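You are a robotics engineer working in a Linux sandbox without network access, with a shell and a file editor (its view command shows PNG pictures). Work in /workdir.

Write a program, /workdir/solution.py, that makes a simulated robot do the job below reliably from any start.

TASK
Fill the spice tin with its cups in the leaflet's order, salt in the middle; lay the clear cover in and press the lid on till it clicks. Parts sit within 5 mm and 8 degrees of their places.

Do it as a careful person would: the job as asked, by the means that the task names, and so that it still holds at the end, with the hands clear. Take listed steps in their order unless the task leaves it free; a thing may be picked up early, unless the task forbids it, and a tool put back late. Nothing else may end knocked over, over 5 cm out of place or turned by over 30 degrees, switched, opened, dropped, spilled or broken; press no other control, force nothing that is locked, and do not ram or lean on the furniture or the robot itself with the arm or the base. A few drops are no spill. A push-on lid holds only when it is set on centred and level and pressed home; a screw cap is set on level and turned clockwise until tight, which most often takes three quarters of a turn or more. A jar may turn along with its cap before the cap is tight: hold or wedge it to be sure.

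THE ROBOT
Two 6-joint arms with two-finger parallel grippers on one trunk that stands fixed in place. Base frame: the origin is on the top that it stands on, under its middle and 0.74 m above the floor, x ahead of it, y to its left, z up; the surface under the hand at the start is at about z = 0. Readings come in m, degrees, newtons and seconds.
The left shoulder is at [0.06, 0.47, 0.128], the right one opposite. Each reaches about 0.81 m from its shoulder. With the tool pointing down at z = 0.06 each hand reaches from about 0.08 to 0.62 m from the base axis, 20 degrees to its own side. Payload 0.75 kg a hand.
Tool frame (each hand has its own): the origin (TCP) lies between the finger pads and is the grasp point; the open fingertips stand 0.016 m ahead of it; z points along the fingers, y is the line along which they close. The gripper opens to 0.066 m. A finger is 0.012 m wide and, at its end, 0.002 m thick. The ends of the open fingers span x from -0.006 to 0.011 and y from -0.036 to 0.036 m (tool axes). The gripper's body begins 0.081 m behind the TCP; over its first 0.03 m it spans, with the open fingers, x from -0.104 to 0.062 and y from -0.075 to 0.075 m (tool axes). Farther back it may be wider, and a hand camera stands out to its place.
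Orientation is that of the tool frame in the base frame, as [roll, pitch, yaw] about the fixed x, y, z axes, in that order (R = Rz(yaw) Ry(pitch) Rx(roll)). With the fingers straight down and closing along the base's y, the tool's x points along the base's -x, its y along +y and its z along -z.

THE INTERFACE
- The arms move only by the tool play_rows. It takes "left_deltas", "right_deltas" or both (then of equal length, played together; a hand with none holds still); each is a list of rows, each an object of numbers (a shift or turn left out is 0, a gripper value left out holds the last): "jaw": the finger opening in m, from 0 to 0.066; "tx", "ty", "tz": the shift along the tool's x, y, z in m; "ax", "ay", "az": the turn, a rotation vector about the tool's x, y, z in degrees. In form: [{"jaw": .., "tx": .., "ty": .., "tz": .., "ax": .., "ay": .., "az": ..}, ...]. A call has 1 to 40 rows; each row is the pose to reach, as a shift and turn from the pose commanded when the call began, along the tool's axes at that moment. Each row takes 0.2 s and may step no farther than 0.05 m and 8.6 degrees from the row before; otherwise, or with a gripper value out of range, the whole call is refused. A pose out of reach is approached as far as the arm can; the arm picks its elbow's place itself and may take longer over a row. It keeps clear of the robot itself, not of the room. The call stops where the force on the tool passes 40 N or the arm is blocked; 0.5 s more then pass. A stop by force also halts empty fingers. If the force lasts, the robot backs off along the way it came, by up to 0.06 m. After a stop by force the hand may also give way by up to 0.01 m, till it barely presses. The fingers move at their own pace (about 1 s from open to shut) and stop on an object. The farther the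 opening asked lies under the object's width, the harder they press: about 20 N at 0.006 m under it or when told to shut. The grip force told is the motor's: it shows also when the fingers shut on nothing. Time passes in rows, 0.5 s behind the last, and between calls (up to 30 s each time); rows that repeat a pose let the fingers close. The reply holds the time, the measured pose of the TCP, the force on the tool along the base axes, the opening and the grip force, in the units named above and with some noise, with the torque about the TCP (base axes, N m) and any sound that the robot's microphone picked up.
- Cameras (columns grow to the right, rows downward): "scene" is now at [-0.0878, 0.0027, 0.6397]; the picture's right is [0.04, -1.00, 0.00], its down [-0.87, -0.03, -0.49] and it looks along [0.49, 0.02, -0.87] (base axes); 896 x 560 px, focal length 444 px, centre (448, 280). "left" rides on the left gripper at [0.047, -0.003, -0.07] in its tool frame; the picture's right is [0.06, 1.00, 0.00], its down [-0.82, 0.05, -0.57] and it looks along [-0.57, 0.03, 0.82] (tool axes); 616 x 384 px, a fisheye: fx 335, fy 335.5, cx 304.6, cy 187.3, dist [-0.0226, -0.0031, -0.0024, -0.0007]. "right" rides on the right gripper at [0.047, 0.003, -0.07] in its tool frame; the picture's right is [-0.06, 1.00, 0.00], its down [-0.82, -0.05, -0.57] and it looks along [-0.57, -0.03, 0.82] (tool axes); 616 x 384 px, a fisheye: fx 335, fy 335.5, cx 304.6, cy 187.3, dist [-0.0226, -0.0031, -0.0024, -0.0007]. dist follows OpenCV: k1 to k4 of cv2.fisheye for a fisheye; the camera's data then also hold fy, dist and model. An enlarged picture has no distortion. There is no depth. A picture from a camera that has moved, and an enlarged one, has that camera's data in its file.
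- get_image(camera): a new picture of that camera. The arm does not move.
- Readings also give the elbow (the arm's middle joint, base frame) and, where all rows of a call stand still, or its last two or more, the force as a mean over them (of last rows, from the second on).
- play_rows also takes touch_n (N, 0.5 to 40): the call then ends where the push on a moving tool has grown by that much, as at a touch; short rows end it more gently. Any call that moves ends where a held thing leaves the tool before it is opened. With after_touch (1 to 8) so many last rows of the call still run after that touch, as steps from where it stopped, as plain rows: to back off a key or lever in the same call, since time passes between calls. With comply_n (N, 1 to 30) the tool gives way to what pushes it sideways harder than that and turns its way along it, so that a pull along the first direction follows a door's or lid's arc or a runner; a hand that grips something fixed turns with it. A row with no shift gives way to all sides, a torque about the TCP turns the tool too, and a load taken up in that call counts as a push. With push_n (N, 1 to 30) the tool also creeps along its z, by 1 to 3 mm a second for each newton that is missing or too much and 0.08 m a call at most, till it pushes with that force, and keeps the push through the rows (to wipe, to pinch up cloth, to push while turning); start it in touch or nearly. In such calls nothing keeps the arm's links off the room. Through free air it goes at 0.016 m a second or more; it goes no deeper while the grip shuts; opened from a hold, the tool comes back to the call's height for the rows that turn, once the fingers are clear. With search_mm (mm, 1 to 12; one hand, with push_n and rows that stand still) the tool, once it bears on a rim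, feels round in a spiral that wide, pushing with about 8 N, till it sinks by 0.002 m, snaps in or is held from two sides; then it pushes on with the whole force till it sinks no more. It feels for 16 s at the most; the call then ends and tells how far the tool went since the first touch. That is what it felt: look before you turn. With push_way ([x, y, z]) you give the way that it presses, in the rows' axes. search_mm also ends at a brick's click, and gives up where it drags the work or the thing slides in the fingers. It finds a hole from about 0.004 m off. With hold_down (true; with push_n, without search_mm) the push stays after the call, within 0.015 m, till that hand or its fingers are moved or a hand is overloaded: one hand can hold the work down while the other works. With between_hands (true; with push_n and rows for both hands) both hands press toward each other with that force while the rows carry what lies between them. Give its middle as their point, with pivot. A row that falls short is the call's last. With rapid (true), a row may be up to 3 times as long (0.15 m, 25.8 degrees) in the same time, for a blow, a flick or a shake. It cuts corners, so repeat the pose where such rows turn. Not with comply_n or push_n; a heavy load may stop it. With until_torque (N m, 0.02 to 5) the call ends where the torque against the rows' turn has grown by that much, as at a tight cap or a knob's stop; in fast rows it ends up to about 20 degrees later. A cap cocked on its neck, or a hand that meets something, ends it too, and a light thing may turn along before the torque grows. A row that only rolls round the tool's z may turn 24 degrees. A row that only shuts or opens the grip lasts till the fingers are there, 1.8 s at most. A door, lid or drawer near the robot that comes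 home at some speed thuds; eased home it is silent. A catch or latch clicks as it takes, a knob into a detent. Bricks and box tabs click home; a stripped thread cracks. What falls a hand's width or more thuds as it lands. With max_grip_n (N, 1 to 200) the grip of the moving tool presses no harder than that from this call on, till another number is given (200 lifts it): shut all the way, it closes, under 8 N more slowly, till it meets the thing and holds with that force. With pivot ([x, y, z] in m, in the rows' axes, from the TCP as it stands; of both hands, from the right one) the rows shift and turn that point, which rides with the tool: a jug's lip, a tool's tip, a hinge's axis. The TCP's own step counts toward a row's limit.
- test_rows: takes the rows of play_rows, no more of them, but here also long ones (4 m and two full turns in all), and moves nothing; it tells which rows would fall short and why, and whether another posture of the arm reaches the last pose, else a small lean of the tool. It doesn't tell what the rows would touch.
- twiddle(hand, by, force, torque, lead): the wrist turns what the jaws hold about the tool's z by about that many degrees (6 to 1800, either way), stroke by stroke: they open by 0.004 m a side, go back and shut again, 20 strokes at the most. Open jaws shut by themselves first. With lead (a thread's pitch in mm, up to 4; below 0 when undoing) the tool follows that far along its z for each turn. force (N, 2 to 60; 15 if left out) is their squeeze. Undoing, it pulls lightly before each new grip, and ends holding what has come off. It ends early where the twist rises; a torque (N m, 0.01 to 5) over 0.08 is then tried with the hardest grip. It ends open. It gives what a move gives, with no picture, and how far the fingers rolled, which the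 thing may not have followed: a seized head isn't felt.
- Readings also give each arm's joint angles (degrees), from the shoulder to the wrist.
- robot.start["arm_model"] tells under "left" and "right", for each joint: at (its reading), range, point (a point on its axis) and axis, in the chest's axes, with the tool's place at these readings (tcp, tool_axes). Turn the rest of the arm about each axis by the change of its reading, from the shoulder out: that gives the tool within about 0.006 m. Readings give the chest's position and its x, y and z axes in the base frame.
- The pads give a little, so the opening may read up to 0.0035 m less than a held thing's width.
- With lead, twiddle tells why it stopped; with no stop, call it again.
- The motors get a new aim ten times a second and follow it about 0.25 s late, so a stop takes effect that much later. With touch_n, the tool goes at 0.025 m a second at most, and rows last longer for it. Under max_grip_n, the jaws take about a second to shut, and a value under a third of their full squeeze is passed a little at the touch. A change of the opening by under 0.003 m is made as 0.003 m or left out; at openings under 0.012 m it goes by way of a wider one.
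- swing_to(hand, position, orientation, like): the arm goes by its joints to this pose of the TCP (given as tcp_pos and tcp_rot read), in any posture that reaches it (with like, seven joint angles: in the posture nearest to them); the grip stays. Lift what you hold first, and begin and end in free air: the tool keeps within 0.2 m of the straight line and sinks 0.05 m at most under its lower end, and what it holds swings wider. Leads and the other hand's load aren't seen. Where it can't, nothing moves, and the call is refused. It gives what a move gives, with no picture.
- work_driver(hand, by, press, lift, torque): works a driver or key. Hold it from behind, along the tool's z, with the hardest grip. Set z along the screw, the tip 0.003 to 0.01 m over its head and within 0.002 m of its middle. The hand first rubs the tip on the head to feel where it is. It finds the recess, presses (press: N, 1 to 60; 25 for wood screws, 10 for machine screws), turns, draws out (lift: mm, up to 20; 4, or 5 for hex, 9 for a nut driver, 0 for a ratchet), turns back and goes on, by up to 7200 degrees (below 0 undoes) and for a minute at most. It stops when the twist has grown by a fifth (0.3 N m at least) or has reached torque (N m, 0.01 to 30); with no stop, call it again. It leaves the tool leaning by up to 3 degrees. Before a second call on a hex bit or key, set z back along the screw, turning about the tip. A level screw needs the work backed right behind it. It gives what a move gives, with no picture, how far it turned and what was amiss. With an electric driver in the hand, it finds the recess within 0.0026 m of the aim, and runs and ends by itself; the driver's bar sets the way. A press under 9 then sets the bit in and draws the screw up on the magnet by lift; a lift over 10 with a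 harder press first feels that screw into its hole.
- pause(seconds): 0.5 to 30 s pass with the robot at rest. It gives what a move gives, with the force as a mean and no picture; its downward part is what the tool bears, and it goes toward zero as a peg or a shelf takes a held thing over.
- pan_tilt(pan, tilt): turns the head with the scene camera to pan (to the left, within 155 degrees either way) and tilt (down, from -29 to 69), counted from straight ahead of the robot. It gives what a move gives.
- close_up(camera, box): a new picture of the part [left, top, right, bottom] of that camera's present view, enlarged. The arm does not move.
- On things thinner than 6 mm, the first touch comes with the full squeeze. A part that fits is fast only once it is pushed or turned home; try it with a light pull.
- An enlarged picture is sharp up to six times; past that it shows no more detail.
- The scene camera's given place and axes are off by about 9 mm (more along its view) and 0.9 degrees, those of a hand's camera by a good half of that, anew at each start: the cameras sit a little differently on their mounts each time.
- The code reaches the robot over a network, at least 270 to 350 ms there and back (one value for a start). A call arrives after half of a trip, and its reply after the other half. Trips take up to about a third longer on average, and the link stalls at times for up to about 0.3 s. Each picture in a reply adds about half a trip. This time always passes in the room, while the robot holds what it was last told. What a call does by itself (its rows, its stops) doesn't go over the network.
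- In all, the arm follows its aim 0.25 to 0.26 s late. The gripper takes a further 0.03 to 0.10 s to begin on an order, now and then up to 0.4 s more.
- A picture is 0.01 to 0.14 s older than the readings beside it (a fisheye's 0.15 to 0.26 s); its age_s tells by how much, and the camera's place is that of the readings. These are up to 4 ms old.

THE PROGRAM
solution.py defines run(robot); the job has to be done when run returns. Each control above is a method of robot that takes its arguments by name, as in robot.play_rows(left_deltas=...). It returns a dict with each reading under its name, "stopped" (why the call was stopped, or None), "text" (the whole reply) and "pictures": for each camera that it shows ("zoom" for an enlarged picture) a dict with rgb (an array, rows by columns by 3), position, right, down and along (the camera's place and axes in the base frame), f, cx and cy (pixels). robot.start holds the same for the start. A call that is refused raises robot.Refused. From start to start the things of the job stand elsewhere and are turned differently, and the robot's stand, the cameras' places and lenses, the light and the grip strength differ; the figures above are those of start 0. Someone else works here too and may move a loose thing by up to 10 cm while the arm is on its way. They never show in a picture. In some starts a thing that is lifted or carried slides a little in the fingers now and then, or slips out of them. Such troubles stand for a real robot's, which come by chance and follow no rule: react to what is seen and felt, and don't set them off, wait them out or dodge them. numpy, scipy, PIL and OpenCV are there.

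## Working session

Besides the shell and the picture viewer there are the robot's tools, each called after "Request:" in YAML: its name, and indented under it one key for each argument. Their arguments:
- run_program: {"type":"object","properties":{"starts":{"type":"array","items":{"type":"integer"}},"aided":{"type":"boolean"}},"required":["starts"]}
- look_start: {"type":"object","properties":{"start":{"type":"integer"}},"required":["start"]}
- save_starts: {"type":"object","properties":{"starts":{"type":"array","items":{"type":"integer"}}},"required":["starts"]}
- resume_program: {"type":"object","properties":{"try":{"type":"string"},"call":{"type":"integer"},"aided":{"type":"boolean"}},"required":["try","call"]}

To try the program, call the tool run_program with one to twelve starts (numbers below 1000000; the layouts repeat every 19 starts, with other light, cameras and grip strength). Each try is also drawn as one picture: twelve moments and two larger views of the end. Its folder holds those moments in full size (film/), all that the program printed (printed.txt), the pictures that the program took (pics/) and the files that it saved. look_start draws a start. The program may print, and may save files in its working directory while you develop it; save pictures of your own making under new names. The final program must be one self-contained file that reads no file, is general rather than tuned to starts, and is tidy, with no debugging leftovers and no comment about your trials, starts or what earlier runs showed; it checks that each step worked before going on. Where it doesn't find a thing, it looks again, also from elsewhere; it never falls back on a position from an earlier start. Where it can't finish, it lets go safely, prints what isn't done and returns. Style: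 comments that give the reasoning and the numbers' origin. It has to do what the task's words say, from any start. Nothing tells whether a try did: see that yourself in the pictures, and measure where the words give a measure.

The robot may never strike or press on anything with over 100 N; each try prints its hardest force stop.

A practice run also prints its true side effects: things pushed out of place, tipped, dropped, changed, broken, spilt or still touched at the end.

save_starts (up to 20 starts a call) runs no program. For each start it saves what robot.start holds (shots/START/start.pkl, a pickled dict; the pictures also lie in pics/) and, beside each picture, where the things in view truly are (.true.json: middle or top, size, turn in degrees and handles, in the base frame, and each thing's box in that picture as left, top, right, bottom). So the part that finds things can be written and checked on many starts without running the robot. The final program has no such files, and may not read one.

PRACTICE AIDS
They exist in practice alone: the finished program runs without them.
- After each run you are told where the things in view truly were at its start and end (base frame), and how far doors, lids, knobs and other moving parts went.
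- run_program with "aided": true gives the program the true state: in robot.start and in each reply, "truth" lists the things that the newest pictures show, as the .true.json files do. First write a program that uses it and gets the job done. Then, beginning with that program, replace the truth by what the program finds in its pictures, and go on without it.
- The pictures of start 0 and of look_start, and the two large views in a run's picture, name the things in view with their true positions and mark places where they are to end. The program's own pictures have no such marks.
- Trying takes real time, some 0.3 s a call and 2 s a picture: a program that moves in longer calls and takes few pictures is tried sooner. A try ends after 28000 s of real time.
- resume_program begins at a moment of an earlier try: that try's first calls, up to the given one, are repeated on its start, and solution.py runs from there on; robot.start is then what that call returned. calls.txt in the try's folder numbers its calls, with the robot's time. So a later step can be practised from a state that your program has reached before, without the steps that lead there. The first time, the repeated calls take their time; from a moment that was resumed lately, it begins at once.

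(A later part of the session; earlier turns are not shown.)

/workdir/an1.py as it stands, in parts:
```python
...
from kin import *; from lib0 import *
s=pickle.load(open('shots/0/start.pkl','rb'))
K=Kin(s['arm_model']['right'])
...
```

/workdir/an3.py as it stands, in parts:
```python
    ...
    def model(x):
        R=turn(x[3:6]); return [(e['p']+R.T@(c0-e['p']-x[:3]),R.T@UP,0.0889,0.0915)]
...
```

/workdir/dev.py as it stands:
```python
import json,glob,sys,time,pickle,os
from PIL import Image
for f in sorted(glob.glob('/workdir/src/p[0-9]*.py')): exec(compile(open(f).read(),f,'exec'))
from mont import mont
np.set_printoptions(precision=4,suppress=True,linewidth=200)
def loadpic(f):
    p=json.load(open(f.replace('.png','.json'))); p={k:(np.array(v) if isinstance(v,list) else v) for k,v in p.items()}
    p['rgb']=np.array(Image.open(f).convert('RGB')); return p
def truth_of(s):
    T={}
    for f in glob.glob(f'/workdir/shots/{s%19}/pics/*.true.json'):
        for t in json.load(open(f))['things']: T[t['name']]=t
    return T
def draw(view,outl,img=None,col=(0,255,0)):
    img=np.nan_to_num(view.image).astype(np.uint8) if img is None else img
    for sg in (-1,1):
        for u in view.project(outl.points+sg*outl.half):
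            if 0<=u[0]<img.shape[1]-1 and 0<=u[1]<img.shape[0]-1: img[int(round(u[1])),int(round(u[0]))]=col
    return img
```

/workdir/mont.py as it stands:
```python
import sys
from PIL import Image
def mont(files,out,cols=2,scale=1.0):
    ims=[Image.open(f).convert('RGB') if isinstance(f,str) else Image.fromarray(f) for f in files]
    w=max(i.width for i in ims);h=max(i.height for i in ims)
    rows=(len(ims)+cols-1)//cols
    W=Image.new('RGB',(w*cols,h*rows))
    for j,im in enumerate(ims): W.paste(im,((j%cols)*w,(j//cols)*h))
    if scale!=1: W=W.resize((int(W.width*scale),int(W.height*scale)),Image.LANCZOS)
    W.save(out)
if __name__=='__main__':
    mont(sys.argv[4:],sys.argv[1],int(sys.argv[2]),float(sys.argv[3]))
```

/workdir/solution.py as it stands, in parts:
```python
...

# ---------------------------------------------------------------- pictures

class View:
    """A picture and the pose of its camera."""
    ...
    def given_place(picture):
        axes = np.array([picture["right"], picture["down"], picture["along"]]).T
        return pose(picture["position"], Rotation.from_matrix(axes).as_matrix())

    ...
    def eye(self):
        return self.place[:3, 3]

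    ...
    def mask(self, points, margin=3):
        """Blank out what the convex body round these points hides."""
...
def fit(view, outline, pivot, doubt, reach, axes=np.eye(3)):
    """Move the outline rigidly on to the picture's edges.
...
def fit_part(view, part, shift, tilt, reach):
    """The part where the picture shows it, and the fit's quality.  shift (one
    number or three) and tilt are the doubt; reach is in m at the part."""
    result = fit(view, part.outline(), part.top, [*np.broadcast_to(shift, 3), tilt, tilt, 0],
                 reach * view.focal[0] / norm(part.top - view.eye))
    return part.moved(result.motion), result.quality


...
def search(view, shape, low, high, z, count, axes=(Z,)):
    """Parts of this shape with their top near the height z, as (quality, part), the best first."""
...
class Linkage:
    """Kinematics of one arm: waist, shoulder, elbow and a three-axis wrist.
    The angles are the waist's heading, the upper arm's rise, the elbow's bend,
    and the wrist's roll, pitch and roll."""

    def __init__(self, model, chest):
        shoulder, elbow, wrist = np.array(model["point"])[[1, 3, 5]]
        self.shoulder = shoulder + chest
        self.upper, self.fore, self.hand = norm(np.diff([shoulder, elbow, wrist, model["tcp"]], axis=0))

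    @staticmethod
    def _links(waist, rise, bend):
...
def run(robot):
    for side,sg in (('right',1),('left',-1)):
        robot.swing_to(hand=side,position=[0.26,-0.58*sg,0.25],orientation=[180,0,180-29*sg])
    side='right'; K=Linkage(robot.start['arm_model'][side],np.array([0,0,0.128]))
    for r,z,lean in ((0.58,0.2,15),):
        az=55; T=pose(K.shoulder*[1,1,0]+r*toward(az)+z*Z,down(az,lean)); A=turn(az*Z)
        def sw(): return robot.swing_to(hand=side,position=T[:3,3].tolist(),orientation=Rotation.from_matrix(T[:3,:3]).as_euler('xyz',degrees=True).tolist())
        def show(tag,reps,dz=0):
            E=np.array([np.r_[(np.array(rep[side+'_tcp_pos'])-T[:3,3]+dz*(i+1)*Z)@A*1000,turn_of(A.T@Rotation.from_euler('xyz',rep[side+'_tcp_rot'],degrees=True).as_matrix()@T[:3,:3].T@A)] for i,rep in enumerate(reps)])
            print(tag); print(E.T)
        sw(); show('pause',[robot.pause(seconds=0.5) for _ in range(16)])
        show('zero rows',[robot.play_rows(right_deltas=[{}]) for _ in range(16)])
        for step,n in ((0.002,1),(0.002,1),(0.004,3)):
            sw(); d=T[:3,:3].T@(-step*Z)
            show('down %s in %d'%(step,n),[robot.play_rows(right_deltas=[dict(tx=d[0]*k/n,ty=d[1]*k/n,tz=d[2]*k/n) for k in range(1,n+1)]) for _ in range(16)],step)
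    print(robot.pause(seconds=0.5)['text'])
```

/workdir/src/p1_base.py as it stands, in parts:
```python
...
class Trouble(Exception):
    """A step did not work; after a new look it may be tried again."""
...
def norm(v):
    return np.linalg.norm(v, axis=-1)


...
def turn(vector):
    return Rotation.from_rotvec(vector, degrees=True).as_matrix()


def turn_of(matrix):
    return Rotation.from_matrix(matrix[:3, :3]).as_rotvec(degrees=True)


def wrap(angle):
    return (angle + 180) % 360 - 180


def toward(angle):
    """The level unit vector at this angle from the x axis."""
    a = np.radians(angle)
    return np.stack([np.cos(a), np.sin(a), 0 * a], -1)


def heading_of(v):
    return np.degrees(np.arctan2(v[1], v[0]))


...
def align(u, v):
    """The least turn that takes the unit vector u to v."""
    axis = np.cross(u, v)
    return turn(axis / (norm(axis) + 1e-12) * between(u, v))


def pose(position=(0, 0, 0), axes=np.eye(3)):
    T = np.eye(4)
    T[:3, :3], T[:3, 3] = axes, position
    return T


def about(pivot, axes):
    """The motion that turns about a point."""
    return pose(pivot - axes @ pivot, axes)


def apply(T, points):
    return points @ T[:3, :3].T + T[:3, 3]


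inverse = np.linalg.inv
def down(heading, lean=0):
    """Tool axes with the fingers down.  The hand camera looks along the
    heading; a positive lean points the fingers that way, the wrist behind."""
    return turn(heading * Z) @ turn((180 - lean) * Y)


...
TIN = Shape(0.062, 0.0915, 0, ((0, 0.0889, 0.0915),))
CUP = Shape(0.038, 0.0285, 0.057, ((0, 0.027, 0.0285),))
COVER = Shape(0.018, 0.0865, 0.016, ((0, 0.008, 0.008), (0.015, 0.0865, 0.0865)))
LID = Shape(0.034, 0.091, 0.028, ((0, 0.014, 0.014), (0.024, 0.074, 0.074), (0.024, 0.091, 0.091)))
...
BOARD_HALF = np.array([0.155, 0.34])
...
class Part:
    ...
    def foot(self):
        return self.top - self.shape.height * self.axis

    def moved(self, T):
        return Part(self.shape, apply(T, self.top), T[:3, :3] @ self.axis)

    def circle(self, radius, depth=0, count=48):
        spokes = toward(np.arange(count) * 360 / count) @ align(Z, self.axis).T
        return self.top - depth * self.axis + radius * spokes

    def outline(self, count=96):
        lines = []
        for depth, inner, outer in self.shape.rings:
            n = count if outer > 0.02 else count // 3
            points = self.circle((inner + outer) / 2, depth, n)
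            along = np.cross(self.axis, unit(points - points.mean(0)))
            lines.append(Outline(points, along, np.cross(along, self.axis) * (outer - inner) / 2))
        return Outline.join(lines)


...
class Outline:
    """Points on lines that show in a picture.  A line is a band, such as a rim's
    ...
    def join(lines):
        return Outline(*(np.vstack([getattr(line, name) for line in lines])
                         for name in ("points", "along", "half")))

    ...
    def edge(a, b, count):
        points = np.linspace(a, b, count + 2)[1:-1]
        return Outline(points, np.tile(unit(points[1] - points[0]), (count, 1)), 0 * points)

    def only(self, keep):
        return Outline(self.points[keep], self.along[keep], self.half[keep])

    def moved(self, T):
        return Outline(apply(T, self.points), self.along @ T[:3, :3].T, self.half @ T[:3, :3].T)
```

Request:
run_program:
  starts: [0]
  aided: true

```text
start 0: the program ran to its end; ended at 109 s after 87 calls; force stops 0; side effects: none; picture: runs/011_start0/film.png
truly, at the start (base frame, m): round spice tin middle [0.32, -0.005, 0.043], turned -90.0 degrees; salt cup middle [0.186, -0.249, 0.025], turned 154.0 degrees; turmeric cup middle [0.223, 0.32, 0.031], turned 165.0 degrees; chilli cup middle [0.477, -0.005, 0.031], turned -90.0 degrees; oregano cup middle [0.196, -0.156, 0.027], turned 119.0 degrees; coriander cup middle [0.477, 0.083, 0.031], turned -90.0 degrees; peppercorn cup middle [0.198, 0.157, 0.027], turned 71.0 degrees; cumin cup middle [0.465, -0.084, 0.031], turned -13.0 degrees; clear cover middle [0.429, 0.279, 0.021], turned -90.0 degrees; spice tin lid middle [0.413, -0.237, 0.029], turned -90.0 degrees; dark wooden board middle [0.365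, -0.005, 0.006], turned -90.0 degrees; spice tin leaflet middle [0.625, -0.005, 0.133], turned -90.0 degrees; red napkin middle [0.356, 0.485, 0.021], its own corners [[0.315, 0.506, 0.001], [0.341, 0.385, 0.003], [0.331, 0.545, 0.03], [0.366, 0.573, 0.001]], 20% lying open
truly, at the end (base frame, m): round spice tin middle [0.32, -0.005, 0.043], turned -90.0 degrees; salt cup middle [0.186, -0.249, 0.025], turned 154.0 degrees; turmeric cup middle [0.223, 0.32, 0.031], turned 165.0 degrees; chilli cup middle [0.477, -0.005, 0.031], turned -90.0 degrees; oregano cup middle [0.196, -0.156, 0.027], turned 119.0 degrees; coriander cup middle [0.477, 0.083, 0.031], turned -90.0 degrees; peppercorn cup middle [0.198, 0.157, 0.027], turned 71.0 degrees; cumin cup middle [0.465, -0.084, 0.031], turned -13.0 degrees; clear cover middle [0.429, 0.279, 0.021], turned -90.0 degrees; spice tin lid middle [0.413, -0.237, 0.029], turned -90.0 degrees; dark wooden board middle [0.365, -0.005, 0.006], turned -90.0 degrees; spice tin leaflet middle [0.625, -0.005, 0.133], turned -90.0 degrees; red napkin middle [0.356, 0.485, 0.021], its own corners [[0.315, 0.506, 0.001], [0.341, 0.385, 0.003], [0.331, 0.545, 0.03], [0.366, 0.573, 0.001]], 20% lying open; red tape gun middle [0.159, 0.766, 0.029], turned 10.0 degrees
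.5   0.5   0.4   0.5   0.3   0.4   0.4   0.4   0.4   0.3   0.3   0.4   0.3   0.2   0.5   0.4]
 [-13.1 -15.  -13.5 -17.1 -18.4 -23.3 -21.4 -23.8 -23.1 -23.4 -21.2 -23.1 -22.2 -23.3 -22.9 -24.1]
 [ -0.    0.    0.    0.    0.    0.    0.    0.    0.    0.    0.    0.    0.    0.    0.    0. ]
 [  1.7   1.9   1.8   2.1   2.3   2.7   2.6   2.7   2.7   2.7   2.6   2.7   2.5   2.7   2.7   2.6]
 [ -0.   -0.   -0.1  -0.1  -0.1  -0.1  -0.1  -0.1  -0.1  -0.1  -0.1  -0.1  -0.1  -0.1  -0.1  -0.1]]
down 0.002 in 1
[[ -1.   -0.8  -0.1  -0.2   0.3  -0.5  -0.2  -0.1   0.7   1.2   0.1   0.6   0.4   0.6   0.6   0.6]
 [  0.2   0.3   0.3   0.3   0.1   0.4   0.3   0.4   0.2   0.3   0.2   0.2   0.3   0.3   0.2   0.2]
 [-11.1 -10.6 -10.6 -15.9 -17.2 -22.1 -20.1 -19.9 -19.1 -19.3 -23.4 -21.6 -22.3 -21.6 -22.3 -20.9]
 [  0.    0.    0.    0.    0.    0.    0.    0.    0.    0.    0.    0.    0.    0.    0.    0. ]
 [  1.5   1.5   1.5   1.9   2.    2.5   2.4   2.5   2.3   2.3   2.7   2.5   2.6   2.6   2.6   2.5]
 [ -0.1  -0.1  -0.1  -0.1  -0.1  -0.1  -0.1  -0.1  -0.1  -0.1  -0.1  -0.1  -0.1  -0.1  -0.1  -0.1]]
down 0.004 in 3
[[  0.2   0.8   0.8   0.8  -0.3  -0.    0.8   1.2   1.   -0.1  -0.3   0.5  -0.7  -0.1  -1.2  -0.7]
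 [  0.    0.1   0.1   0.3   0.2   0.2   0.1   0.1   0.2  -0.1   0.1   0.3  -0.1   0.1   0.2   0.3]
 [ -5.5 -15.  -19.2 -22.5 -23.8 -21.9 -21.8 -22.4 -24.  -23.2 -22.8 -21.1 -23.1 -20.9 -24.2 -21.7]
 [  0.    0.    0.    0.    0.    0.    0.    0.    0.    0.    0.    0.    0.    0.    0.    0. ]
 [  0.9   1.8   2.2   2.6   2.7   2.6   2.5   2.5   2.6   2.6   2.6   2.4   2.6   2.4   2.7   2.4]
 [ -0.1  -0.1  -0.1  -0.1  -0.1  -0.1  -0.1  -0.1  -0.1  -0.1  -0.1  -0.1  -0.1  -0.1  -0.1  -0.1]]
t: 108.5
left_tcp_pos: [0.2593, 0.58, 0.2465]
left_tcp_rot: [179.9, -0.6, -151.1]
left_ft_force: [-0.1, 0.3, 0.2]
left_mean force: [0.26, 0.32, -0.2]
left_moment: [0.02, -0.01, 0.0]
left_opening: 0.0659
left_gripper_force: 0.1
left_joint angles: [-28.8, -24.4, 0.0, 110.5, -0.1, 94.5, 0.0]
left_elbow: [-0.0009, 0.436, 0.4259]
right_tcp_pos: [0.3919, 0.0047, 0.1144]
right_tcp_rot: [-180.0, 12.6, -125.1]
right_ft_force: [3.0, 4.3, 1.2]
right_mean force: [3.16, 4.39, 0.69]
right_moment: [-0.07, 0.05, 0.02]
right_opening: 0.0659
right_gripper_force: 0.0
right_joint angles: [55.0, 39.3, 0.0, 53.2, 0.0, 75.0, 0.0]
right_elbow: [0.1949, -0.2769, 0.3231]
chest position: [0.0001, -0.0001, 0.128]
chest axes: [[1.0, 0.0, 0.0], [0.0, 1.0, 0.0], [0.0, 0.0, 1.0]]
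head pan, tilt: [2.1, 60.6]
```

```bash
cd /workdir && cat runs/011_start0/printed.txt | cut -c1-200 | head -60
```

```text
pause
[[-0.6 -0.5 -0.4 -0.4 -0.2 -0.2 -0.2 -0.1 -0.1  0.   0.   0.1  0.1  0.2  0.1  0.1]
 [ 1.4  1.4  1.3  1.2  1.2  1.2  1.1  1.   1.   1.   1.   0.9  0.9  0.8  0.8  0.8]
 [-9.  -9.  -9.  -9.  -9.  -9.1 -8.8 -8.9 -8.9 -9.  -9.1 -9.1 -9.2 -9.3 -9.6 -9.7]
 [ 0.1  0.1  0.1  0.1  0.1  0.1  0.1  0.1  0.1  0.1  0.1  0.1 -0.  -0.  -0.  -0. ]
 [ 1.3  1.3  1.3  1.3  1.3  1.3  1.3  1.3  1.3  1.3  1.3  1.3  1.3  1.3  1.3  1.3]
 [ 0.   0.   0.   0.   0.   0.   0.   0.   0.   0.   0.   0.  -0.  -0.  -0.  -0. ]]
zero rows
[[  0.1   0.1   0.1   0.1   0.2   0.2   0.2   0.2   0.3   0.3   0.3   0.3   0.3   0.3   0.3   0.3]
 [  0.7   0.7   0.7   0.7   0.6   0.6   0.6   0.7   0.6   0.6   0.6   0.6   0.6   0.6   0.6   0.6]
 [ -9.7  -9.8  -9.9  -9.9 -10.  -10.1 -10.1 -10.1 -10.1 -10.2 -10.3 -10.3 -10.4 -10.4 -10.5 -10.5]
 [ -0.   -0.   -0.   -0.   -0.   -0.   -0.   -0.   -0.   -0.   -0.   -0.   -0.   -0.   -0.   -0. ]
 [  1.3   1.3   1.3   1.3   1.3   1.3   1.3   1.4   1.4   1.4   1.4   1.4   1.4   1.4   1.4   1.4]
 [ -0.   -0.   -0.   -0.   -0.   -0.   -0.   -0.   -0.   -0.   -0.   -0.   -0.   -0.   -0.   -0. ]]
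down 0.002 in 1
[[  0.5   0.6   1.    1.2   1.5   1.    1.3   1.4   1.4   0.4   0.5   0.6   0.9   0.7   0.   -0.5]
 [  0.5   0.5   0.4   0.5   0.3   0.4   0.4   0.4   0.4   0.3   0.3   0.4   0.3   0.2   0.5   0.4]
 [-13.1 -15.  -13.5 -17.1 -18.4 -23.3 -21.4 -23.8 -23.1 -23.4 -21.2 -23.1 -22.2 -23.3 -22.9 -24.1]
 [ -0.    0.    0.    0.    0.    0.    0.    0.    0.    0.    0.    0.    0.    0.    0.    0. ]
 [  1.7   1.9   1.8   2.1   2.3   2.7   2.6   2.7   2.7   2.7   2.6   2.7   2.5   2.7   2.7   2.6]
 [ -0.   -0.   -0.1  -0.1  -0.1  -0.1  -0.1  -0.1  -0.1  -0.1  -0.1  -0.1  -0.1  -0.1  -0.1  -0.1]]
down 0.002 in 1
[[ -1.   -0.8  -0.1  -0.2   0.3  -0.5  -0.2  -0.1   0.7   1.2   0.1   0.6   0.4   0.6   0.6   0.6]
 [  0.2   0.3   0.3   0.3   0.1   0.4   0.3   0.4   0.2   0.3   0.2   0.2   0.3   0.3   0.2   0.2]
 [-11.1 -10.6 -10.6 -15.9 -17.2 -22.1 -20.1 -19.9 -19.1 -19.3 -23.4 -21.6 -22.3 -21.6 -22.3 -20.9]
 [  0.    0.    0.    0.    0.    0.    0.    0.    0.    0.    0.    0.    0.    0.    0.    0. ]
 [  1.5   1.5   1.5   1.9   2.    2.5   2.4   2.5   2.3   2.3   2.7   2.5   2.6   2.6   2.6   2.5]
 [ -0.1  -0.1  -0.1  -0.1  -0.1  -0.1  -0.1  -0.1  -0.1  -0.1  -0.1  -0.1  -0.1  -0.1  -0.1  -0.1]]
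down 0.004 in 3
[[  0.2   0.8   0.8   0.8  -0.3  -0.    0.8   1.2   1.   -0.1  -0.3   0.5  -0.7  -0.1  -1.2  -0.7]
 [  0.    0.1   0.1   0.3   0.2   0.2   0.1   0.1   0.2  -0.1   0.1   0.3  -0.1   0.1   0.2   0.3]
 [ -5.5 -15.  -19.2 -22.5 -23.8 -21.9 -21.8 -22.4 -24.  -23.2 -22.8 -21.1 -23.1 -20.9 -24.2 -21.7]
 [  0.    0.    0.    0.    0.    0.    0.    0.    0.    0.    0.    0.    0.    0.    0.    0. ]
 [  0.9   1.8   2.2   2.6   2.7   2.6   2.5   2.5   2.6   2.6   2.6   2.4   2.6   2.4   2.7   2.4]
 [ -0.1  -0.1  -0.1  -0.1  -0.1  -0.1  -0.1  -0.1  -0.1  -0.1  -0.1  -0.1  -0.1  -0.1  -0.1  -0.1]]
t: 108.5
left_tcp_pos: [0.2593, 0.58, 0.2465]
left_tcp_rot: [179.9, -0.6, -151.1]
left_ft_force: [-0.1, 0.3, 0.2]
left_mean force: [0.26, 0.32, -0.2]
left_moment: [0.02, -0.01, 0.0]
left_opening: 0.0659
left_gripper_force: 0.1
left_joint angles: [-28.8, -24.4, 0.0, 110.5, -0.1, 94.5, 0.0]
left_elbow: [-0.0009, 0.436, 0.4259]
right_tcp_pos: [0.3919, 0.0047, 0.1144]
right_tcp_rot: [-180.0, 12.6, -125.1]
right_ft_force: [3.0, 4.3, 1.2]
right_mean force: [3.16, 4.39, 0.69]
right_moment: [-0.07, 0.05, 0.02]
right_opening: 0.0659
right_gripper_force: 0.0
right_joint angles: [55.0, 39.3, 0.0, 53.2, 0.0, 75.0, 0.0]
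right_elbow: [0.1949, -0.2769, 0.3231]
chest position: [0.0001, -0.0001, 0.128]
chest axes: [[1.0, 0.0, 0.0], [0.0, 1.0, 0.0], [0.0, 0.0, 1.0]]
head pan, tilt: [2.1, 60.6]
```

```bash
cd /workdir
python3 - <<'E'
s=open('src/p1_base.py').read()
s=s.replace('''    return np.degrees(np.arctan2(v[1], v[0]))''','''    return np.degrees(np.arctan2(v[..., 1], v[..., 0]))''')
s=s.replace('''def wrap(angle):''','''def spin(angles, axis):
    """The turn about an axis by one angle, or by each of several."""
    return turn(np.multiply.outer(angles, axis))


def wrap(angle):''')
s=s.replace('''    T = np.eye(4)
    T[:3, :3], T[:3, 3] = axes, position
    return T''','''    T = np.tile(np.eye(4), axes.shape[:-2] + (1, 1))
    T[..., :3, :3], T[..., :3, 3] = axes, position
    return T''')
s=s.replace('''    return points @ T[:3, :3].T + T[:3, 3]
''','''    """Points moved by a pose, or by each of a stack of poses."""
    shift = T[:, None, :3, 3] if T.ndim == 3 else T[:3, 3]
    return points @ T[..., :3, :3].swapaxes(-1, -2) + shift
''')
s=s.replace("return turn(heading * Z) @ turn((180 - lean) * Y)","return spin(heading, Z) @ spin(180 - lean, Y)")
s=s.replace('''    def outline(self, count=96):''','''    def body(self):
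        """Points round the part's bulk."""
        depth = self.shape.rings[-1][0]
        return np.vstack([self.circle(self.shape.radius, d) for d in (depth, self.shape.height)])

    def gap(self, points):
        """How far the points are from the part; negative inside it."""
        up = (points - self.top) @ self.axis
        out = norm(points - self.top - up[..., None] * self.axis)
        gaps = []
        for depth, inner, outer in self.shape.rings:
            side = np.maximum(out - outer, inner - out) if self.shape is TIN else out - outer
            above = up + depth
            gaps.append(np.where((side > 0) & (above > 0), np.hypot(side, above), np.maximum(side, above)))
        return np.min(gaps, 0)

    def outline(self, count=96):''')
open('src/p1_base.py','w').write(s)
E
cat > src/p3_arm.py <<'E'
# ---------------------------------------------------------------- the arms

WIDE_OPEN = 0.066
FINGER_END = 0.016      # along the tool's z
# The middle of the 10 mm of finger pad that hold a part, in tool axes.
PAD = np.array([0.0035, 0, 0.011])


def finger(opening, side, heights):
    """Corners of one finger's cross-sections at these heights over its end, in tool
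    axes.  It is a wedge, 11 x 2 mm at its end; the slopes are from its silhouette."""
    inner = opening / 2 + 0.001
    return np.array([[x, side * y, FINGER_END - h] for h in heights
                     for x in (-0.002 - 0.3 * h, 0.009 + 0.3 * h)
                     for y in (inner, inner + 0.002 + 0.33 * h)])


def hand_points(opening):
    """Points on the fingers, the rail, the camera and its bracket, in tool axes."""
    heights = np.r_[0:0.016:0.002, 0.016:0.066:0.005]
    return np.vstack([finger(opening, 1, heights), finger(opening, -1, heights),
                      list(product((-0.025, 0.025), (-0.075, 0.075), [-0.081])),
                      list(product([0.062], (-0.022, 0.022), (-0.068, -0.11))),
                      list(product([-0.105], (-0.022, 0.022), (-0.09, -0.135)))])


def fingertip_outline(opening):
    """The three edges of each fingertip that the hand's camera sees against the room."""
    edges = []
    for side in (1, -1):
        y = side * (opening / 2 + 0.001)
        back, front = np.array([-0.002, y, FINGER_END]), np.array([0.009, y, FINGER_END])
        rib = front + side * 0.002 * Y
        edges += [Outline.edge(back, front, 12),
                  Outline.edge(back, back + 0.014 * np.array([-0.2, 0, -1]), 12),
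                  Outline.edge(rib, rib + 0.014 * np.array([0.33, side * 0.33, -1]), 12)]
    return Outline.join(edges)


class Linkage:
    """Kinematics of one arm: waist, shoulder, elbow and a three-axis wrist.
    The angles are the waist's heading, the upper arm's rise, the elbow's bend,
    and the wrist's roll, pitch and roll."""

    def __init__(self, model, chest):
        shoulder, elbow, wrist = np.array(model["point"])[[1, 3, 5]]
        self.shoulder = shoulder + chest
        self.upper, self.fore, self.hand = norm(np.diff([shoulder, elbow, wrist, model["tcp"]], axis=0))

    @staticmethod
    def _links(waist, rise, bend):
        upper = spin(waist, Z) @ spin(-rise, Y)
        return upper, upper @ spin(bend, Y)

    def pose_at(self, angles):
        upper, fore = self._links(*angles[:3])
        hand = fore @ Rotation.from_euler("XYX", angles[3:], degrees=True).as_matrix()
        return pose(self.shoulder + (self.upper * upper + self.fore * fore + self.hand * hand) @ X,
                    hand @ spin(90, Y))

    def wrist(self, T):
        """The wrist's centre, counted from the shoulder."""
        return T[..., :3, 3] - self.hand * T[..., :3, 2] - self.shoulder

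    def angles_at(self, T):
        w = self.wrist(T)
        cosine = (norm(w) ** 2 - self.upper ** 2 - self.fore ** 2) / (2 * self.upper * self.fore)
        bend = np.arccos(np.clip(cosine, -1, 1))
        rise = (np.arctan2(w[..., 2], norm(w[..., :2]))
                + np.arctan2(self.fore * np.sin(bend), self.upper + self.fore * np.cos(bend)))
        arm = [heading_of(w), np.degrees(rise), np.degrees(bend)]
        hand = self._links(*arm)[1].swapaxes(-1, -2) @ T[..., :3, :3] @ spin(-90, Y)
        return np.concatenate([np.stack(arm, -1), Rotation.from_matrix(hand).as_euler("XYX", degrees=True)], -1)

    def to_polar(self, T):
        """The wrist's heading, radius and height, and the tool's yaw from that
        heading, its lean and its side tilt.  Straight lines in these keep a cup
        level and the wrist in reach, and never roll it through its stop."""
        w = self.wrist(T)
        axes = spin(-heading_of(w), Z) @ T[:3, :3] @ spin(180, Y)
        return np.r_[heading_of(w), norm(w[:2]), w[2], Rotation.from_matrix(axes).as_euler("ZYX", degrees=True)]

    def from_polar(self, c):
        axes = spin(c[0], Z) @ Rotation.from_euler("ZYX", c[3:], degrees=True).as_matrix() @ spin(180, Y)
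        return pose(self.shoulder + c[1] * toward(c[0]) + c[2] * Z + self.hand * axes[:, 2], axes)


class Arm:
    """One arm with its camera, steered by true poses in the world."""
    # A joint is taken to reverse only for more than its stick-slip jumps.
    DEADBAND = np.array([0.06, 0.3, 0.15, 0.1, 0.1, 0.2])
    # Feedback is bounded, so that a blocked hand presses with a few newtons only.
    TRIM_LIMIT = np.array([0.6, 1.2, 1.2, 1, 1, 1])

    def __init__(self, robot, side):
        self.robot, self.side = robot, side
        self.link = Linkage(robot.start["arm_model"][side], robot.start["chest position"])
        self.inward = -np.sign(self.link.shoulder[1])
        self.offsets, self.shift = np.zeros(6), np.zeros(3)     # true less read; see calibrate
        self.way, self.trim = np.zeros(6), np.zeros(6)
        self.held = None                                        # the part in the fingers, in tool axes
        self.aim = self._take(robot.start)
        self.given_mount = inverse(self.aim) @ View.given_place(robot.start["pictures"][side])
        self.mount = self.given_mount

    def _take(self, reply):
        axes = Rotation.from_euler("xyz", reply[self.side + "_tcp_rot"], degrees=True).as_matrix()
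        reading = pose(reply[self.side + "_tcp_pos"], axes)
        self.angles = self.link.angles_at(reading)
        self.opening = reply[self.side + "_opening"]
        return reading

    def pose_at(self, angles):
        return pose(self.shift) @ self.link.pose_at(angles + self.offsets)

    def angles_at(self, T):
        return self.link.angles_at(pose(-self.shift) @ T) - self.offsets

    @property
    def pose(self):
        return self.pose_at(self.angles)

    def strain(self, poses):
        """For each pose, how near it is to the arm's limits: 0 for easy, inf for out of reach."""
        waist, rise, bend, _, pitch, roll = self.angles_at(poses).T
        radius = norm((poses[:, :3, 3] - self.link.shoulder)[:, :2])
        # Value, where it begins to count, and limit.  The limits lie a little inside
        # the joints' ranges; the trunk ends the waist's inward swing at 76 degrees.
        limits = [(-bend, -50, -18), (waist * self.inward, 66, 73.5), (-waist * self.inward, 20, 60),
                  (-rise, -20, -12), (bend, 130, 150), (pitch, 110, 122), (-pitch, -30, -15),
                  (abs(roll), 60, 165), (-radius, -0.22, -0.165)]
        shares = np.array([np.maximum(value - easy, 0) / (limit - easy) for value, easy, limit in limits])
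        return np.where(shares.max(0) > 1, np.inf, (shares ** 2).sum(0))

    # ---- moving

    def _lag(self, angles):
        """How far the soft joints stay behind their aims: by the arm's weight, and
        by friction against the way they last turned.  Both grow with the radius."""
        radius = self.link.upper * toward(angles[1])[0] + self.link.fore * toward(angles[1] - angles[2])[0]
        sag = np.array([0, 2.0 * radius, -0.6, 0, 0, 0])
        friction = np.array([0.12, 1.4 * radius, 0.3, 0.12, 0.12, 0.12])
        return sag + self.way * friction

    def play(self, aims, jaw=None, **options):
        """Command these poses in turn, in rows within the interface's limits."""
        steps = [self.aim]
        for aim in aims:
            start = steps[-1]
            change = inverse(start) @ aim
            shift, angle = change[:3, 3], turn_of(change)
            count = int(max(norm(shift) / 0.045, norm(angle) / 8.2)) + 1
            steps += [start @ pose(shift * k / count, turn(angle * k / count)) for k in range(1, count + 1)]
        for first in range(1, len(steps), 40):
            chunk = steps[first:first + 40]
            rows = []
            for aim in chunk:
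                change = inverse(self.aim) @ aim
                rows.append(dict(zip(("tx", "ty", "tz", "ax", "ay", "az"),
                                     map(float, np.r_[change[:3, 3], turn_of(change)]))))
                if jaw is not None:
                    rows[-1]["jaw"] = float(jaw)
            reply = self.robot.play_rows(**{self.side + "_deltas": rows}, **options)
            self._take(reply)
            self.aim = chunk[-1]
            if reply["stopped"]:
                # The command now stands about where the arm does.
                self.aim = self.link.pose_at(self.angles + self._lag(self.angles))
                break
        return reply

    def follow(self, poses, **options):
        """Pass through true poses, aiming ahead of each joint by its lag."""
        aims, turned_at = [], self.angles
        for T in poses:
            angles = self.angles_at(T)
            turned = abs(angles - turned_at) > self.DEADBAND
            self.way = np.where(turned, np.sign(angles - turned_at), self.way)
            turned_at = np.where(turned, angles, turned_at)
            aims.append(self.link.pose_at(angles + self._lag(angles) + self.trim))
        reply = self.play(aims, **options)
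        if reply["stopped"]:
            raise Trouble(f"the {self.side} arm was stopped: {reply['stopped']}")

    def step(self, T, pace=0.008):
        """A short straight move, by `pace` a row; what it misses by trims the next."""
        start = self.pose
        change = inverse(start) @ T
        count = int(max(norm(change[:3, 3]) / pace, norm(turn_of(change)) / 5)) + 1
        self.follow([start @ pose(change[:3, 3] * s, turn(turn_of(change) * s))
                     for s in np.arange(1, count + 1) / count])
        self.trim = np.clip(self.trim + 0.6 * (self.angles_at(T) - self.angles), -self.TRIM_LIMIT, self.TRIM_LIMIT)

    def route(self, start, end):
        """Poses along a sweep round the shoulder that starts and ends gently, and
        does its rising early and its sinking late."""
        a, b = (self.link.to_polar(pose(-self.shift) @ T) for T in (start, end))
        length = np.hypot(np.radians(b[0] - a[0]) * max(a[1], b[1]), norm((b - a)[1:3]))
        count = int(max(length / 0.022, abs(b[0] + b[3] - a[0] - a[3]) / 5, norm((b - a)[4:]) / 4)) + 3
        poses = []
        for s in (1 - np.cos(np.pi * np.arange(1, count + 1) / count)) / 2:
            c = a + s * (b - a)
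            c[2] = a[2] + (b[2] - a[2]) * (s ** 3 if b[2] < a[2] else 1 - (1 - s) ** 3)
            c[1] = min(c[1], np.sqrt((self.link.upper + self.link.fore - 0.003) ** 2 - c[2] ** 2))
            poses.append(pose(self.shift) @ self.link.from_polar(c))
        return poses

    def travel(self, T):
        self.trim = np.zeros(6)
        self.follow(self.route(self.pose, T))
        miss = norm((self.pose - T)[:3, 3])
        if miss > 0.03:
            raise Trouble(f"the {self.side} arm stayed {miss * 1000:.0f} mm short of its goal")

    def rest_pose(self):
        """Straight ahead of its shoulder, the arm hides nothing from the scene camera."""
        return pose(self.link.shoulder * [1, 1, 0] + [0.25, 0, 0.21], down(0))

    def swing_to_rest(self):
        """A swing takes an absolute pose, so after it the command is known exactly."""
        self.aim = self.rest_pose()
        angles = Rotation.from_matrix(self.aim[:3, :3]).as_euler("xyz", degrees=True)
        self._take(self.robot.swing_to(hand=self.side, position=self.aim[:3, 3].tolist(),
                                       orientation=angles.tolist()))

    def set_jaw(self, opening):
        self.play([self.aim], jaw=opening)

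    # ---- seeing

    def look(self):
        """A picture with the fingers masked out."""
        picture = self.robot.get_image(camera=self.side)["pictures"][self.side]
        self.angles = self.link.angles_at(View.given_place(picture) @ inverse(self.given_mount))
        view = View(picture, self.pose @ self.mount)
        for side in (1, -1):
            view.mask(apply(self.pose, finger(self.opening, side, np.arange(0, 0.07, 0.008))), 5)
        return view, picture


E
cat > src/p4_plan.py <<'E'
# ---------------------------------------------------------------- calibration

def find_mount(arm, pictures):
    """Where the camera sits on the hand, from the fingertips.  They are black and
    keep their place, so the brightest of several pictures shows them cleanly."""
    view = View({**pictures[0], "rgb": np.max([picture["rgb"] for picture in pictures], 0)}, arm.given_mount)
    result = fit(view, fingertip_outline(arm.opening), view.eye, [0.004] * 3 + [0.5] * 3, 35)
    if result.quality < 0.4:
        raise Trouble(f"the {arm.side} fingertips were not made out")
    return inverse(result.motion) @ arm.given_mount


def viewpoints(arm, tin):
    """Poses that show the tin, with the wrist rolled and pitched in various ways."""
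    ahead = heading_of(tin.top - arm.link.shoulder)
    sight = arm.mount[:3, 3] + 0.25 * (spin(8, Y) @ arm.mount[:3, 2])   # a little over the fingertips
    chosen = []
    for wanted in ((0, 5), (65, -12), (110, -20), (-20, -20), (-65, -10), (-110, -20)):
        options = np.array(sorted(product(range(-120, 121, 10), range(-30, 21, 5)),
                                  key=lambda o: np.hypot((o[0] - wanted[0]) / 2, o[1] - wanted[1])))
        axes = down(ahead + options[:, 0], options[:, 1])
        poses = pose(tin.top - axes @ sight, axes)
        good = (arm.strain(poses) < 1.5) & (poses[:, 2, 3] > tin.top[2] + 0.08)
        chosen += list(poses[good][:1])
    return chosen


def solve_offsets(arm, tin, sightings):
    """Joint offsets, the shoulder's shift and the camera's turn that best explain
    the sightings: (joint readings, the tin in the camera's axes).  Returns the
    median miss.  The doubts follow the errors that the robot's description gives."""
    doubt = np.r_[1, 0.7, 0.7, 3, 2, 2.5, 0.01, 0.01, 0.008, 0.5, 0.5, 0.5]
    mount = arm.mount

    def misses(x):
        values = x * doubt
        arm.offsets, arm.shift = values[:6], values[6:9]
        arm.mount = about(PAD, turn(values[9:])) @ mount
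        seen = [part.moved(arm.pose_at(angles) @ arm.mount) for angles, part in sightings]
        return np.array([np.r_[part.top - tin.top, np.cross(part.axis, tin.axis)[:2]] for part in seen])

    noise = np.array([0.0007] * 3 + [np.radians(0.5)] * 2)

    def residuals(x):
        scaled = (misses(x) / noise).ravel()
        return np.r_[scaled / (1 + scaled ** 2 / 9) ** 0.25, x]     # a stray sighting counts for less

    return np.median(norm(misses(least_squares(residuals, np.zeros(len(doubt))).x)[:, :3]))


def calibrate(arm, tin):
    """The readings are some millimetres and degrees off the truth.  Look at the tin
    from several sides, and solve for the errors."""
    arm.offsets, arm.shift, arm.mount = np.zeros(6), np.zeros(3), arm.given_mount
    pictures, sightings = [], []
    for T in viewpoints(arm, tin):
        arm.travel(T)
        view, picture = arm.look()
        pictures.append(picture)
        found = search(view, TIN, tin.top - 0.05, tin.top + 0.05, tin.top[2], 1)
        for _, rough in found:
            seen, quality = fit_part(view, rough, 0.01, 5, 0.012)
            if quality > 0.45:
                sightings.append((arm.angles, seen.moved(inverse(view.place))))
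    if len(sightings) < 4:
        raise Trouble(f"the {arm.side} hand saw the tin only {len(sightings)} times")
    arm.mount = find_mount(arm, pictures)
    miss = solve_offsets(arm, tin, sightings)
    if miss > 0.002:
        raise Trouble(f"the {arm.side} hand's views of the tin disagree by {miss * 1000:.1f} mm")


# ---------------------------------------------------------------- planning

HOVER = 0.06            # the hand looks at a part from this far back
CARRY_FOOT = 0.102      # carried parts clear the tin's rim by 28 mm
HEADINGS = np.arange(-180, 180, 5.0)


@dataclass(frozen=True)
class Grip:
    lean: float
    ahead: float    # the fingers stand this far ahead of the part's axis
    depth: float    # the pads' middle lies this far under its top

    def holding(self, shape):
        """A part held with this grip, in tool axes."""
        to_tool = down(0, self.lean).T
        return Part(shape, PAD + to_tool @ [-self.ahead, 0, self.depth], to_tool @ Z)


def hand_for(part, held, heading):
    """The pose (or poses) of a hand that holds `held` just where `part` is."""
    upright = align(down(0) @ held.axis, Z) @ down(0)
    axes = align(Z, part.axis) @ spin(heading, Z) @ upright
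    return pose(part.top - axes @ held.top, axes)


def raised(part, foot=CARRY_FOOT):
    """The part upright over its place, at carrying height."""
    return Part(part.shape, np.r_[part.top[:2], max(foot, part.foot[2] + 0.02) + part.shape.height], Z)


def open_for(shape, in_tin):
    """In the tin there is room for 2 mm a side only."""
    return shape.grip_width + 0.004 if in_tin else min(shape.grip_width + 0.02, WIDE_OPEN)


@dataclass
class Stop:
    """One end of a move: the part as it stands there, and what stands round it."""
    part: Part
    others: list
    board: np.ndarray
    above: Part         # where it is, at carrying height, on its way in or out
    in_tin: bool

    def costs(self, arm, held, headings=HEADINGS):
        """For each heading, how awkward it is to stand here with this hold."""
        poses = hand_for(self.part, held, headings)
        costs = np.maximum(arm.strain(poses), arm.strain(hand_for(self.above, held, headings)))
        costs[np.isinf(arm.strain(poses @ pose(-HOVER * Z)))] = np.inf
        possible = np.isfinite(costs)
        points = apply(poses[possible], hand_points(open_for(self.part.shape, self.in_tin)))
        # The leaflet leans back from the board's far edge by 20 degrees.
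        on_board = apply(inverse(self.board), points)
        gaps = (BOARD_HALF[0] + 0.008 + 0.3 * on_board[..., 2] - on_board[..., 0]).min(1) - 0.005
        for other in self.others:
            if norm(other.top - self.part.top) < other.shape.radius + 0.12:
                gaps = np.minimum(gaps, other.gap(points).min(1))
        ample, least = (0.004, -0.003) if self.in_tin else (0.012, 0.001)
        costs[possible] += np.where(gaps < least, np.inf, 6 * (np.maximum(ample - gaps, 0) / (ample - least)) ** 2)
        return costs

    def best(self, arm, held):
        """The least cost of standing here with this hold, and its heading."""
        costs = self.costs(arm, held)
        return costs.min(), HEADINGS[costs.argmin()]


def grips_for(shape):
    """The grips to choose from, each with what it costs.  A lean adds reach and keeps the
    fingers off the tin's wall; an offset or shallow grip keeps them off the next cups."""
    variants = [(0, 0.0065), (0.003, 0.0055), (-0.003, 0.0055)] if shape is CUP else [(0, 0.0055)]
    return {Grip(lean, ahead, depth): (lean / 30) ** 2 + (0.5 if lean < 0 else 0) + (0.4 if ahead else 0)
            for lean in range(-20, 36, 5) for ahead, depth in variants if ahead * lean >= 0}


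@dataclass
class Move:
    cost: float
    arm: Arm
    grip: Grip
    heading: float      # at the pick


def plan_move(arms, source, goal):
    """The easiest arm, grip and heading that take a part from one stop to the other."""
    moves = []
    for arm, (grip, cost) in product(arms, grips_for(source.part.shape).items()):
        held = grip.holding(source.part.shape)
        taking, heading = source.best(arm, held)
        leaving = goal.best(arm, held)[0] if np.isfinite(taking) else np.inf
        moves.append(Move(cost + taking + leaving, arm, grip, heading))
    return min(moves, key=lambda move: move.cost)


E
cat > t3.py <<'E'
from dev import *
# planner over the 19 layouts with true positions
st=pickle.load(open('shots/0/start.pkl','rb'))
class R: start=st
arms=[Arm(R,s) for s in ('left','right')]
ORDER=[('salt',None),('oregano',90),('chilli',30),('turmeric',-30),('cumin',-90),('peppercorn',-150),('coriander',150)]
def stop(part,others,board,tin):
    inn=norm((part.top-tin.top)[:2])<0.08 and part.shape is CUP
    ab=raised(part)
    if inn: ab=replace(ab,top=ab.top+0.25*np.r_[(tin.top-part.top)[:2],0])
    return Stop(part,others,board,ab,inn)
for s in range(19):
    T=truth_of(s); P={}
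    def mk(n,sh):
        c=np.array(T[n]['centre']); ax=turn(-T[n].get('tilt',0)*Y)@Z
        return Part(sh,c+ax*sh.height/2,ax)
    for n,_ in ORDER: P[n]=mk(n+' cup',CUP)
    tin=P['tin']=mk('round spice tin',TIN); P['cover']=mk('clear cover',COVER); P['lid']=mk('spice tin lid',LID)
    b=T['dark wooden board']; board=pose(np.r_[b['centre'][:2],0],spin(b['yaw']+90,Z))
    out=[]; t0=time.time()
    for n,a in ORDER+[('cover',None),('lid',None)]:
        z={'cover':0.070,'lid':0.1}.get(n,0.052)
        g=Part(P[n].shape,np.r_[tin.top[:2],z]+(0 if a is None else 0.06*toward(a)),Z)
        O=[p for k,p in P.items() if k!=n]
        m=plan_move(arms,stop(P[n],O,board,tin),stop(g,O,board,tin)); P[n]=g
        out.append('%s%3d%s%4.1f'%(m.arm.side[0],m.grip.lean,'+' if m.grip.ahead else ' ',m.cost) if np.isfinite(m.cost) else '    -    ')
    print('%2d'%s,' |'.join(out),'%.1fs'%(time.time()-t0))
E
python3 t3.py
```

```text
 0 r 10  0.1 |r 20  0.5 |r 25  1.6 |l 25  1.4 |r 10+ 2.5 |l 25+ 2.4 |l 15  3.0 |l  0  1.2 |r  5  0.1 1.1s
 1 r 30  1.6 |r 30  2.4 |r 10  2.0 |l 10  2.0 |l 25  1.8 |l 35  2.5 |l-10+ 4.2 |l  0  1.5 |r 10  0.2 1.1s
 2 r 15  0.3 |r 25  0.8 |l 25  1.2 |l 25  2.0 |l 35  2.2 |l 25  1.4 |l 15  2.8 |l  0  1.0 |r 15  0.3 1.2s
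 3 r  0  0.8 |r  5  0.0 |r 25  1.1 |l 25  1.3 |r-15+ 2.0 |r 25  2.2 |l 15  3.8 |l 10  2.0 |r  0  0.0 1.1s
 4 r 15  1.4 |r 10  0.2 |r 15+ 1.4 |l 25  1.1 |r-15+ 1.9 |l 15+ 1.6 |l  0+ 3.3 |l  0  1.0 |r  0  0.0 1.2s
 5 r  0  0.9 |r 15  0.3 |r 25  1.1 |l 25  1.3 |r-15+ 2.0 |r 25  2.4 |l 15  3.8 |l 10  2.0 |r  0  0.0 1.2s
 6 r  5  0.1 |r 15  0.7 |r 25  1.4 |l 25  1.1 |r 15+ 2.5 |l 10+ 2.1 |l 15  3.0 |l  0  1.2 |r  5  0.1 1.2s
 7 r  0  0.0 |r 15  0.3 |r 25  1.1 |l 25  1.4 |r-15+ 2.0 |r 35  2.7 |l 15  3.8 |l 10  2.0 |r  0  0.0 1.1s
 8 r  0  0.0 |r  5  0.0 |r 25  1.1 |l 25  1.3 |r-15+ 2.0 |r 25  2.3 |l 15  4.0 |l 15  2.0 |r  0  0.0 1.2s
 9 r  0  0.3 |r 10  0.2 |r 25  1.1 |l 25  1.3 |r-15+ 2.0 |r 25  2.4 |l 15  3.8 |l 10  2.0 |r  0  0.0 1.1s
10 r  0  0.0 |r 10  0.2 |r 25  1.1 |l 25  1.1 |r-15+ 2.1 |l 10  4.3 |l 15  3.8 |l  5  1.5 |r  0  0.0 1.1sTraceback (most recent call last):
  File "/workdir/t3.py", line 19, in <module>
    b=T['dark wooden board']; board=pose(np.r_[b['centre'][:2],0],spin(b['yaw']+90,Z))
      ~^^^^^^^^^^^^^^^^^^^^^
KeyError: 'dark wooden board'
```

```bash
cd /workdir && python3 - <<'E'
from dev import *
for s in range(19):
    T=truth_of(s)
    print(s,[(n,t.get('centre'),t.get('size'),t.get('yaw')) for n,t in T.items() if not any(k in n for k in ('cup','tin lid','round','cover','napkin','tape'))])
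E
```

```text
0 [('dark wooden board', [0.365, -0.005, 0.006], [0.68, 0.31, 0.012], -90.0), ('spice tin leaflet', [0.625, -0.005, 0.133], [0.42, 0.193, 0.265], -90.0)]
1 [('dark wooden board', [0.265, -0.005, 0.006], [0.68, 0.31, 0.012], -90.0), ('spice tin leaflet', [0.525, -0.005, 0.133], [0.42, 0.193, 0.265], -90.0)]
2 [('dark wooden board', [0.365, 0.045, 0.006], [0.68, 0.31, 0.012], -90.0)]
3 [('dark wooden board', [0.365, -0.055, 0.006], [0.68, 0.31, 0.012], -90.0), ('spice tin leaflet', [0.629, -0.069, 0.133], [0.42, 0.193, 0.265], -90.0)]
4 [('dark wooden board', [0.315, -0.005, 0.006], [0.68, 0.31, 0.012], -90.0), ('spice tin leaflet', [0.575, -0.005, 0.133], [0.42, 0.193, 0.265], -90.0)]
5 [('dark wooden board', [0.365, -0.055, 0.006], [0.68, 0.31, 0.012], -90.0), ('spice tin leaflet', [0.625, -0.055, 0.133], [0.42, 0.193, 0.265], -90.0)]
6 [('dark wooden board', [0.365, -0.005, 0.006], [0.68, 0.31, 0.012], -90.0), ('spice tin leaflet', [0.63, 0.01, 0.133], [0.42, 0.193, 0.265], -90.0)]
7 [('dark wooden board', [0.365, -0.055, 0.006], [0.68, 0.31, 0.012], -90.0), ('spice tin leaflet', [0.625, -0.055, 0.133], [0.42, 0.193, 0.265], -90.0)]
8 [('dark wooden board', [0.361, -0.059, 0.006], [0.68, 0.31, 0.012], -90.0), ('spice tin leaflet', [0.625, -0.055, 0.133], [0.42, 0.193, 0.265], -90.0)]
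9 [('dark wooden board', [0.365, -0.055, 0.006], [0.68, 0.31, 0.012], -90.0), ('spice tin leaflet', [0.625, -0.055, 0.133], [0.42, 0.193, 0.265], -90.0)]
10 [('dark wooden board', [0.365, -0.055, 0.006], [0.68, 0.31, 0.012], -90.0), ('spice tin leaflet', [0.625, -0.055, 0.133], [0.42, 0.193, 0.265], -90.0)]
11 []
12 [('dark wooden board', [0.365, -0.055, 0.006], [0.68, 0.31, 0.012], -90.0), ('spice tin leaflet', [0.625, -0.055, 0.133], [0.42, 0.193, 0.265], -90.0)]
13 [('dark wooden board', [0.315, -0.005, 0.006], [0.68, 0.31, 0.012], -90.0), ('spice tin leaflet', [0.575, -0.005, 0.133], [0.42, 0.193, 0.265], -90.0)]
14 [('dark wooden board', [0.365, -0.055, 0.006], [0.68, 0.31, 0.012], -90.0), ('spice tin leaflet', [0.629, -0.083, 0.133], [0.42, 0.193, 0.265], -90.0)]
15 [('dark wooden board', [0.36, -0.06, 0.006], [0.68, 0.31, 0.012], -91.0), ('spice tin leaflet', [0.631, -0.068, 0.133], [0.42, 0.193, 0.265], -91.0)]
16 [('dark wooden board', [0.315, -0.005, 0.006], [0.68, 0.31, 0.012], -90.0)]
17 [('dark wooden board', [0.365, -0.055, 0.006], [0.68, 0.31, 0.012], -90.0), ('spice tin leaflet', [0.632, -0.022, 0.133], [0.42, 0.193, 0.265], -90.0)]
18 [('dark wooden board', [0.365, -0.055, 0.006], [0.68, 0.31, 0.012], -90.0), ('spice tin leaflet', [0.628, -0.072, 0.133], [0.42, 0.193, 0.265], -90.0)]
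```

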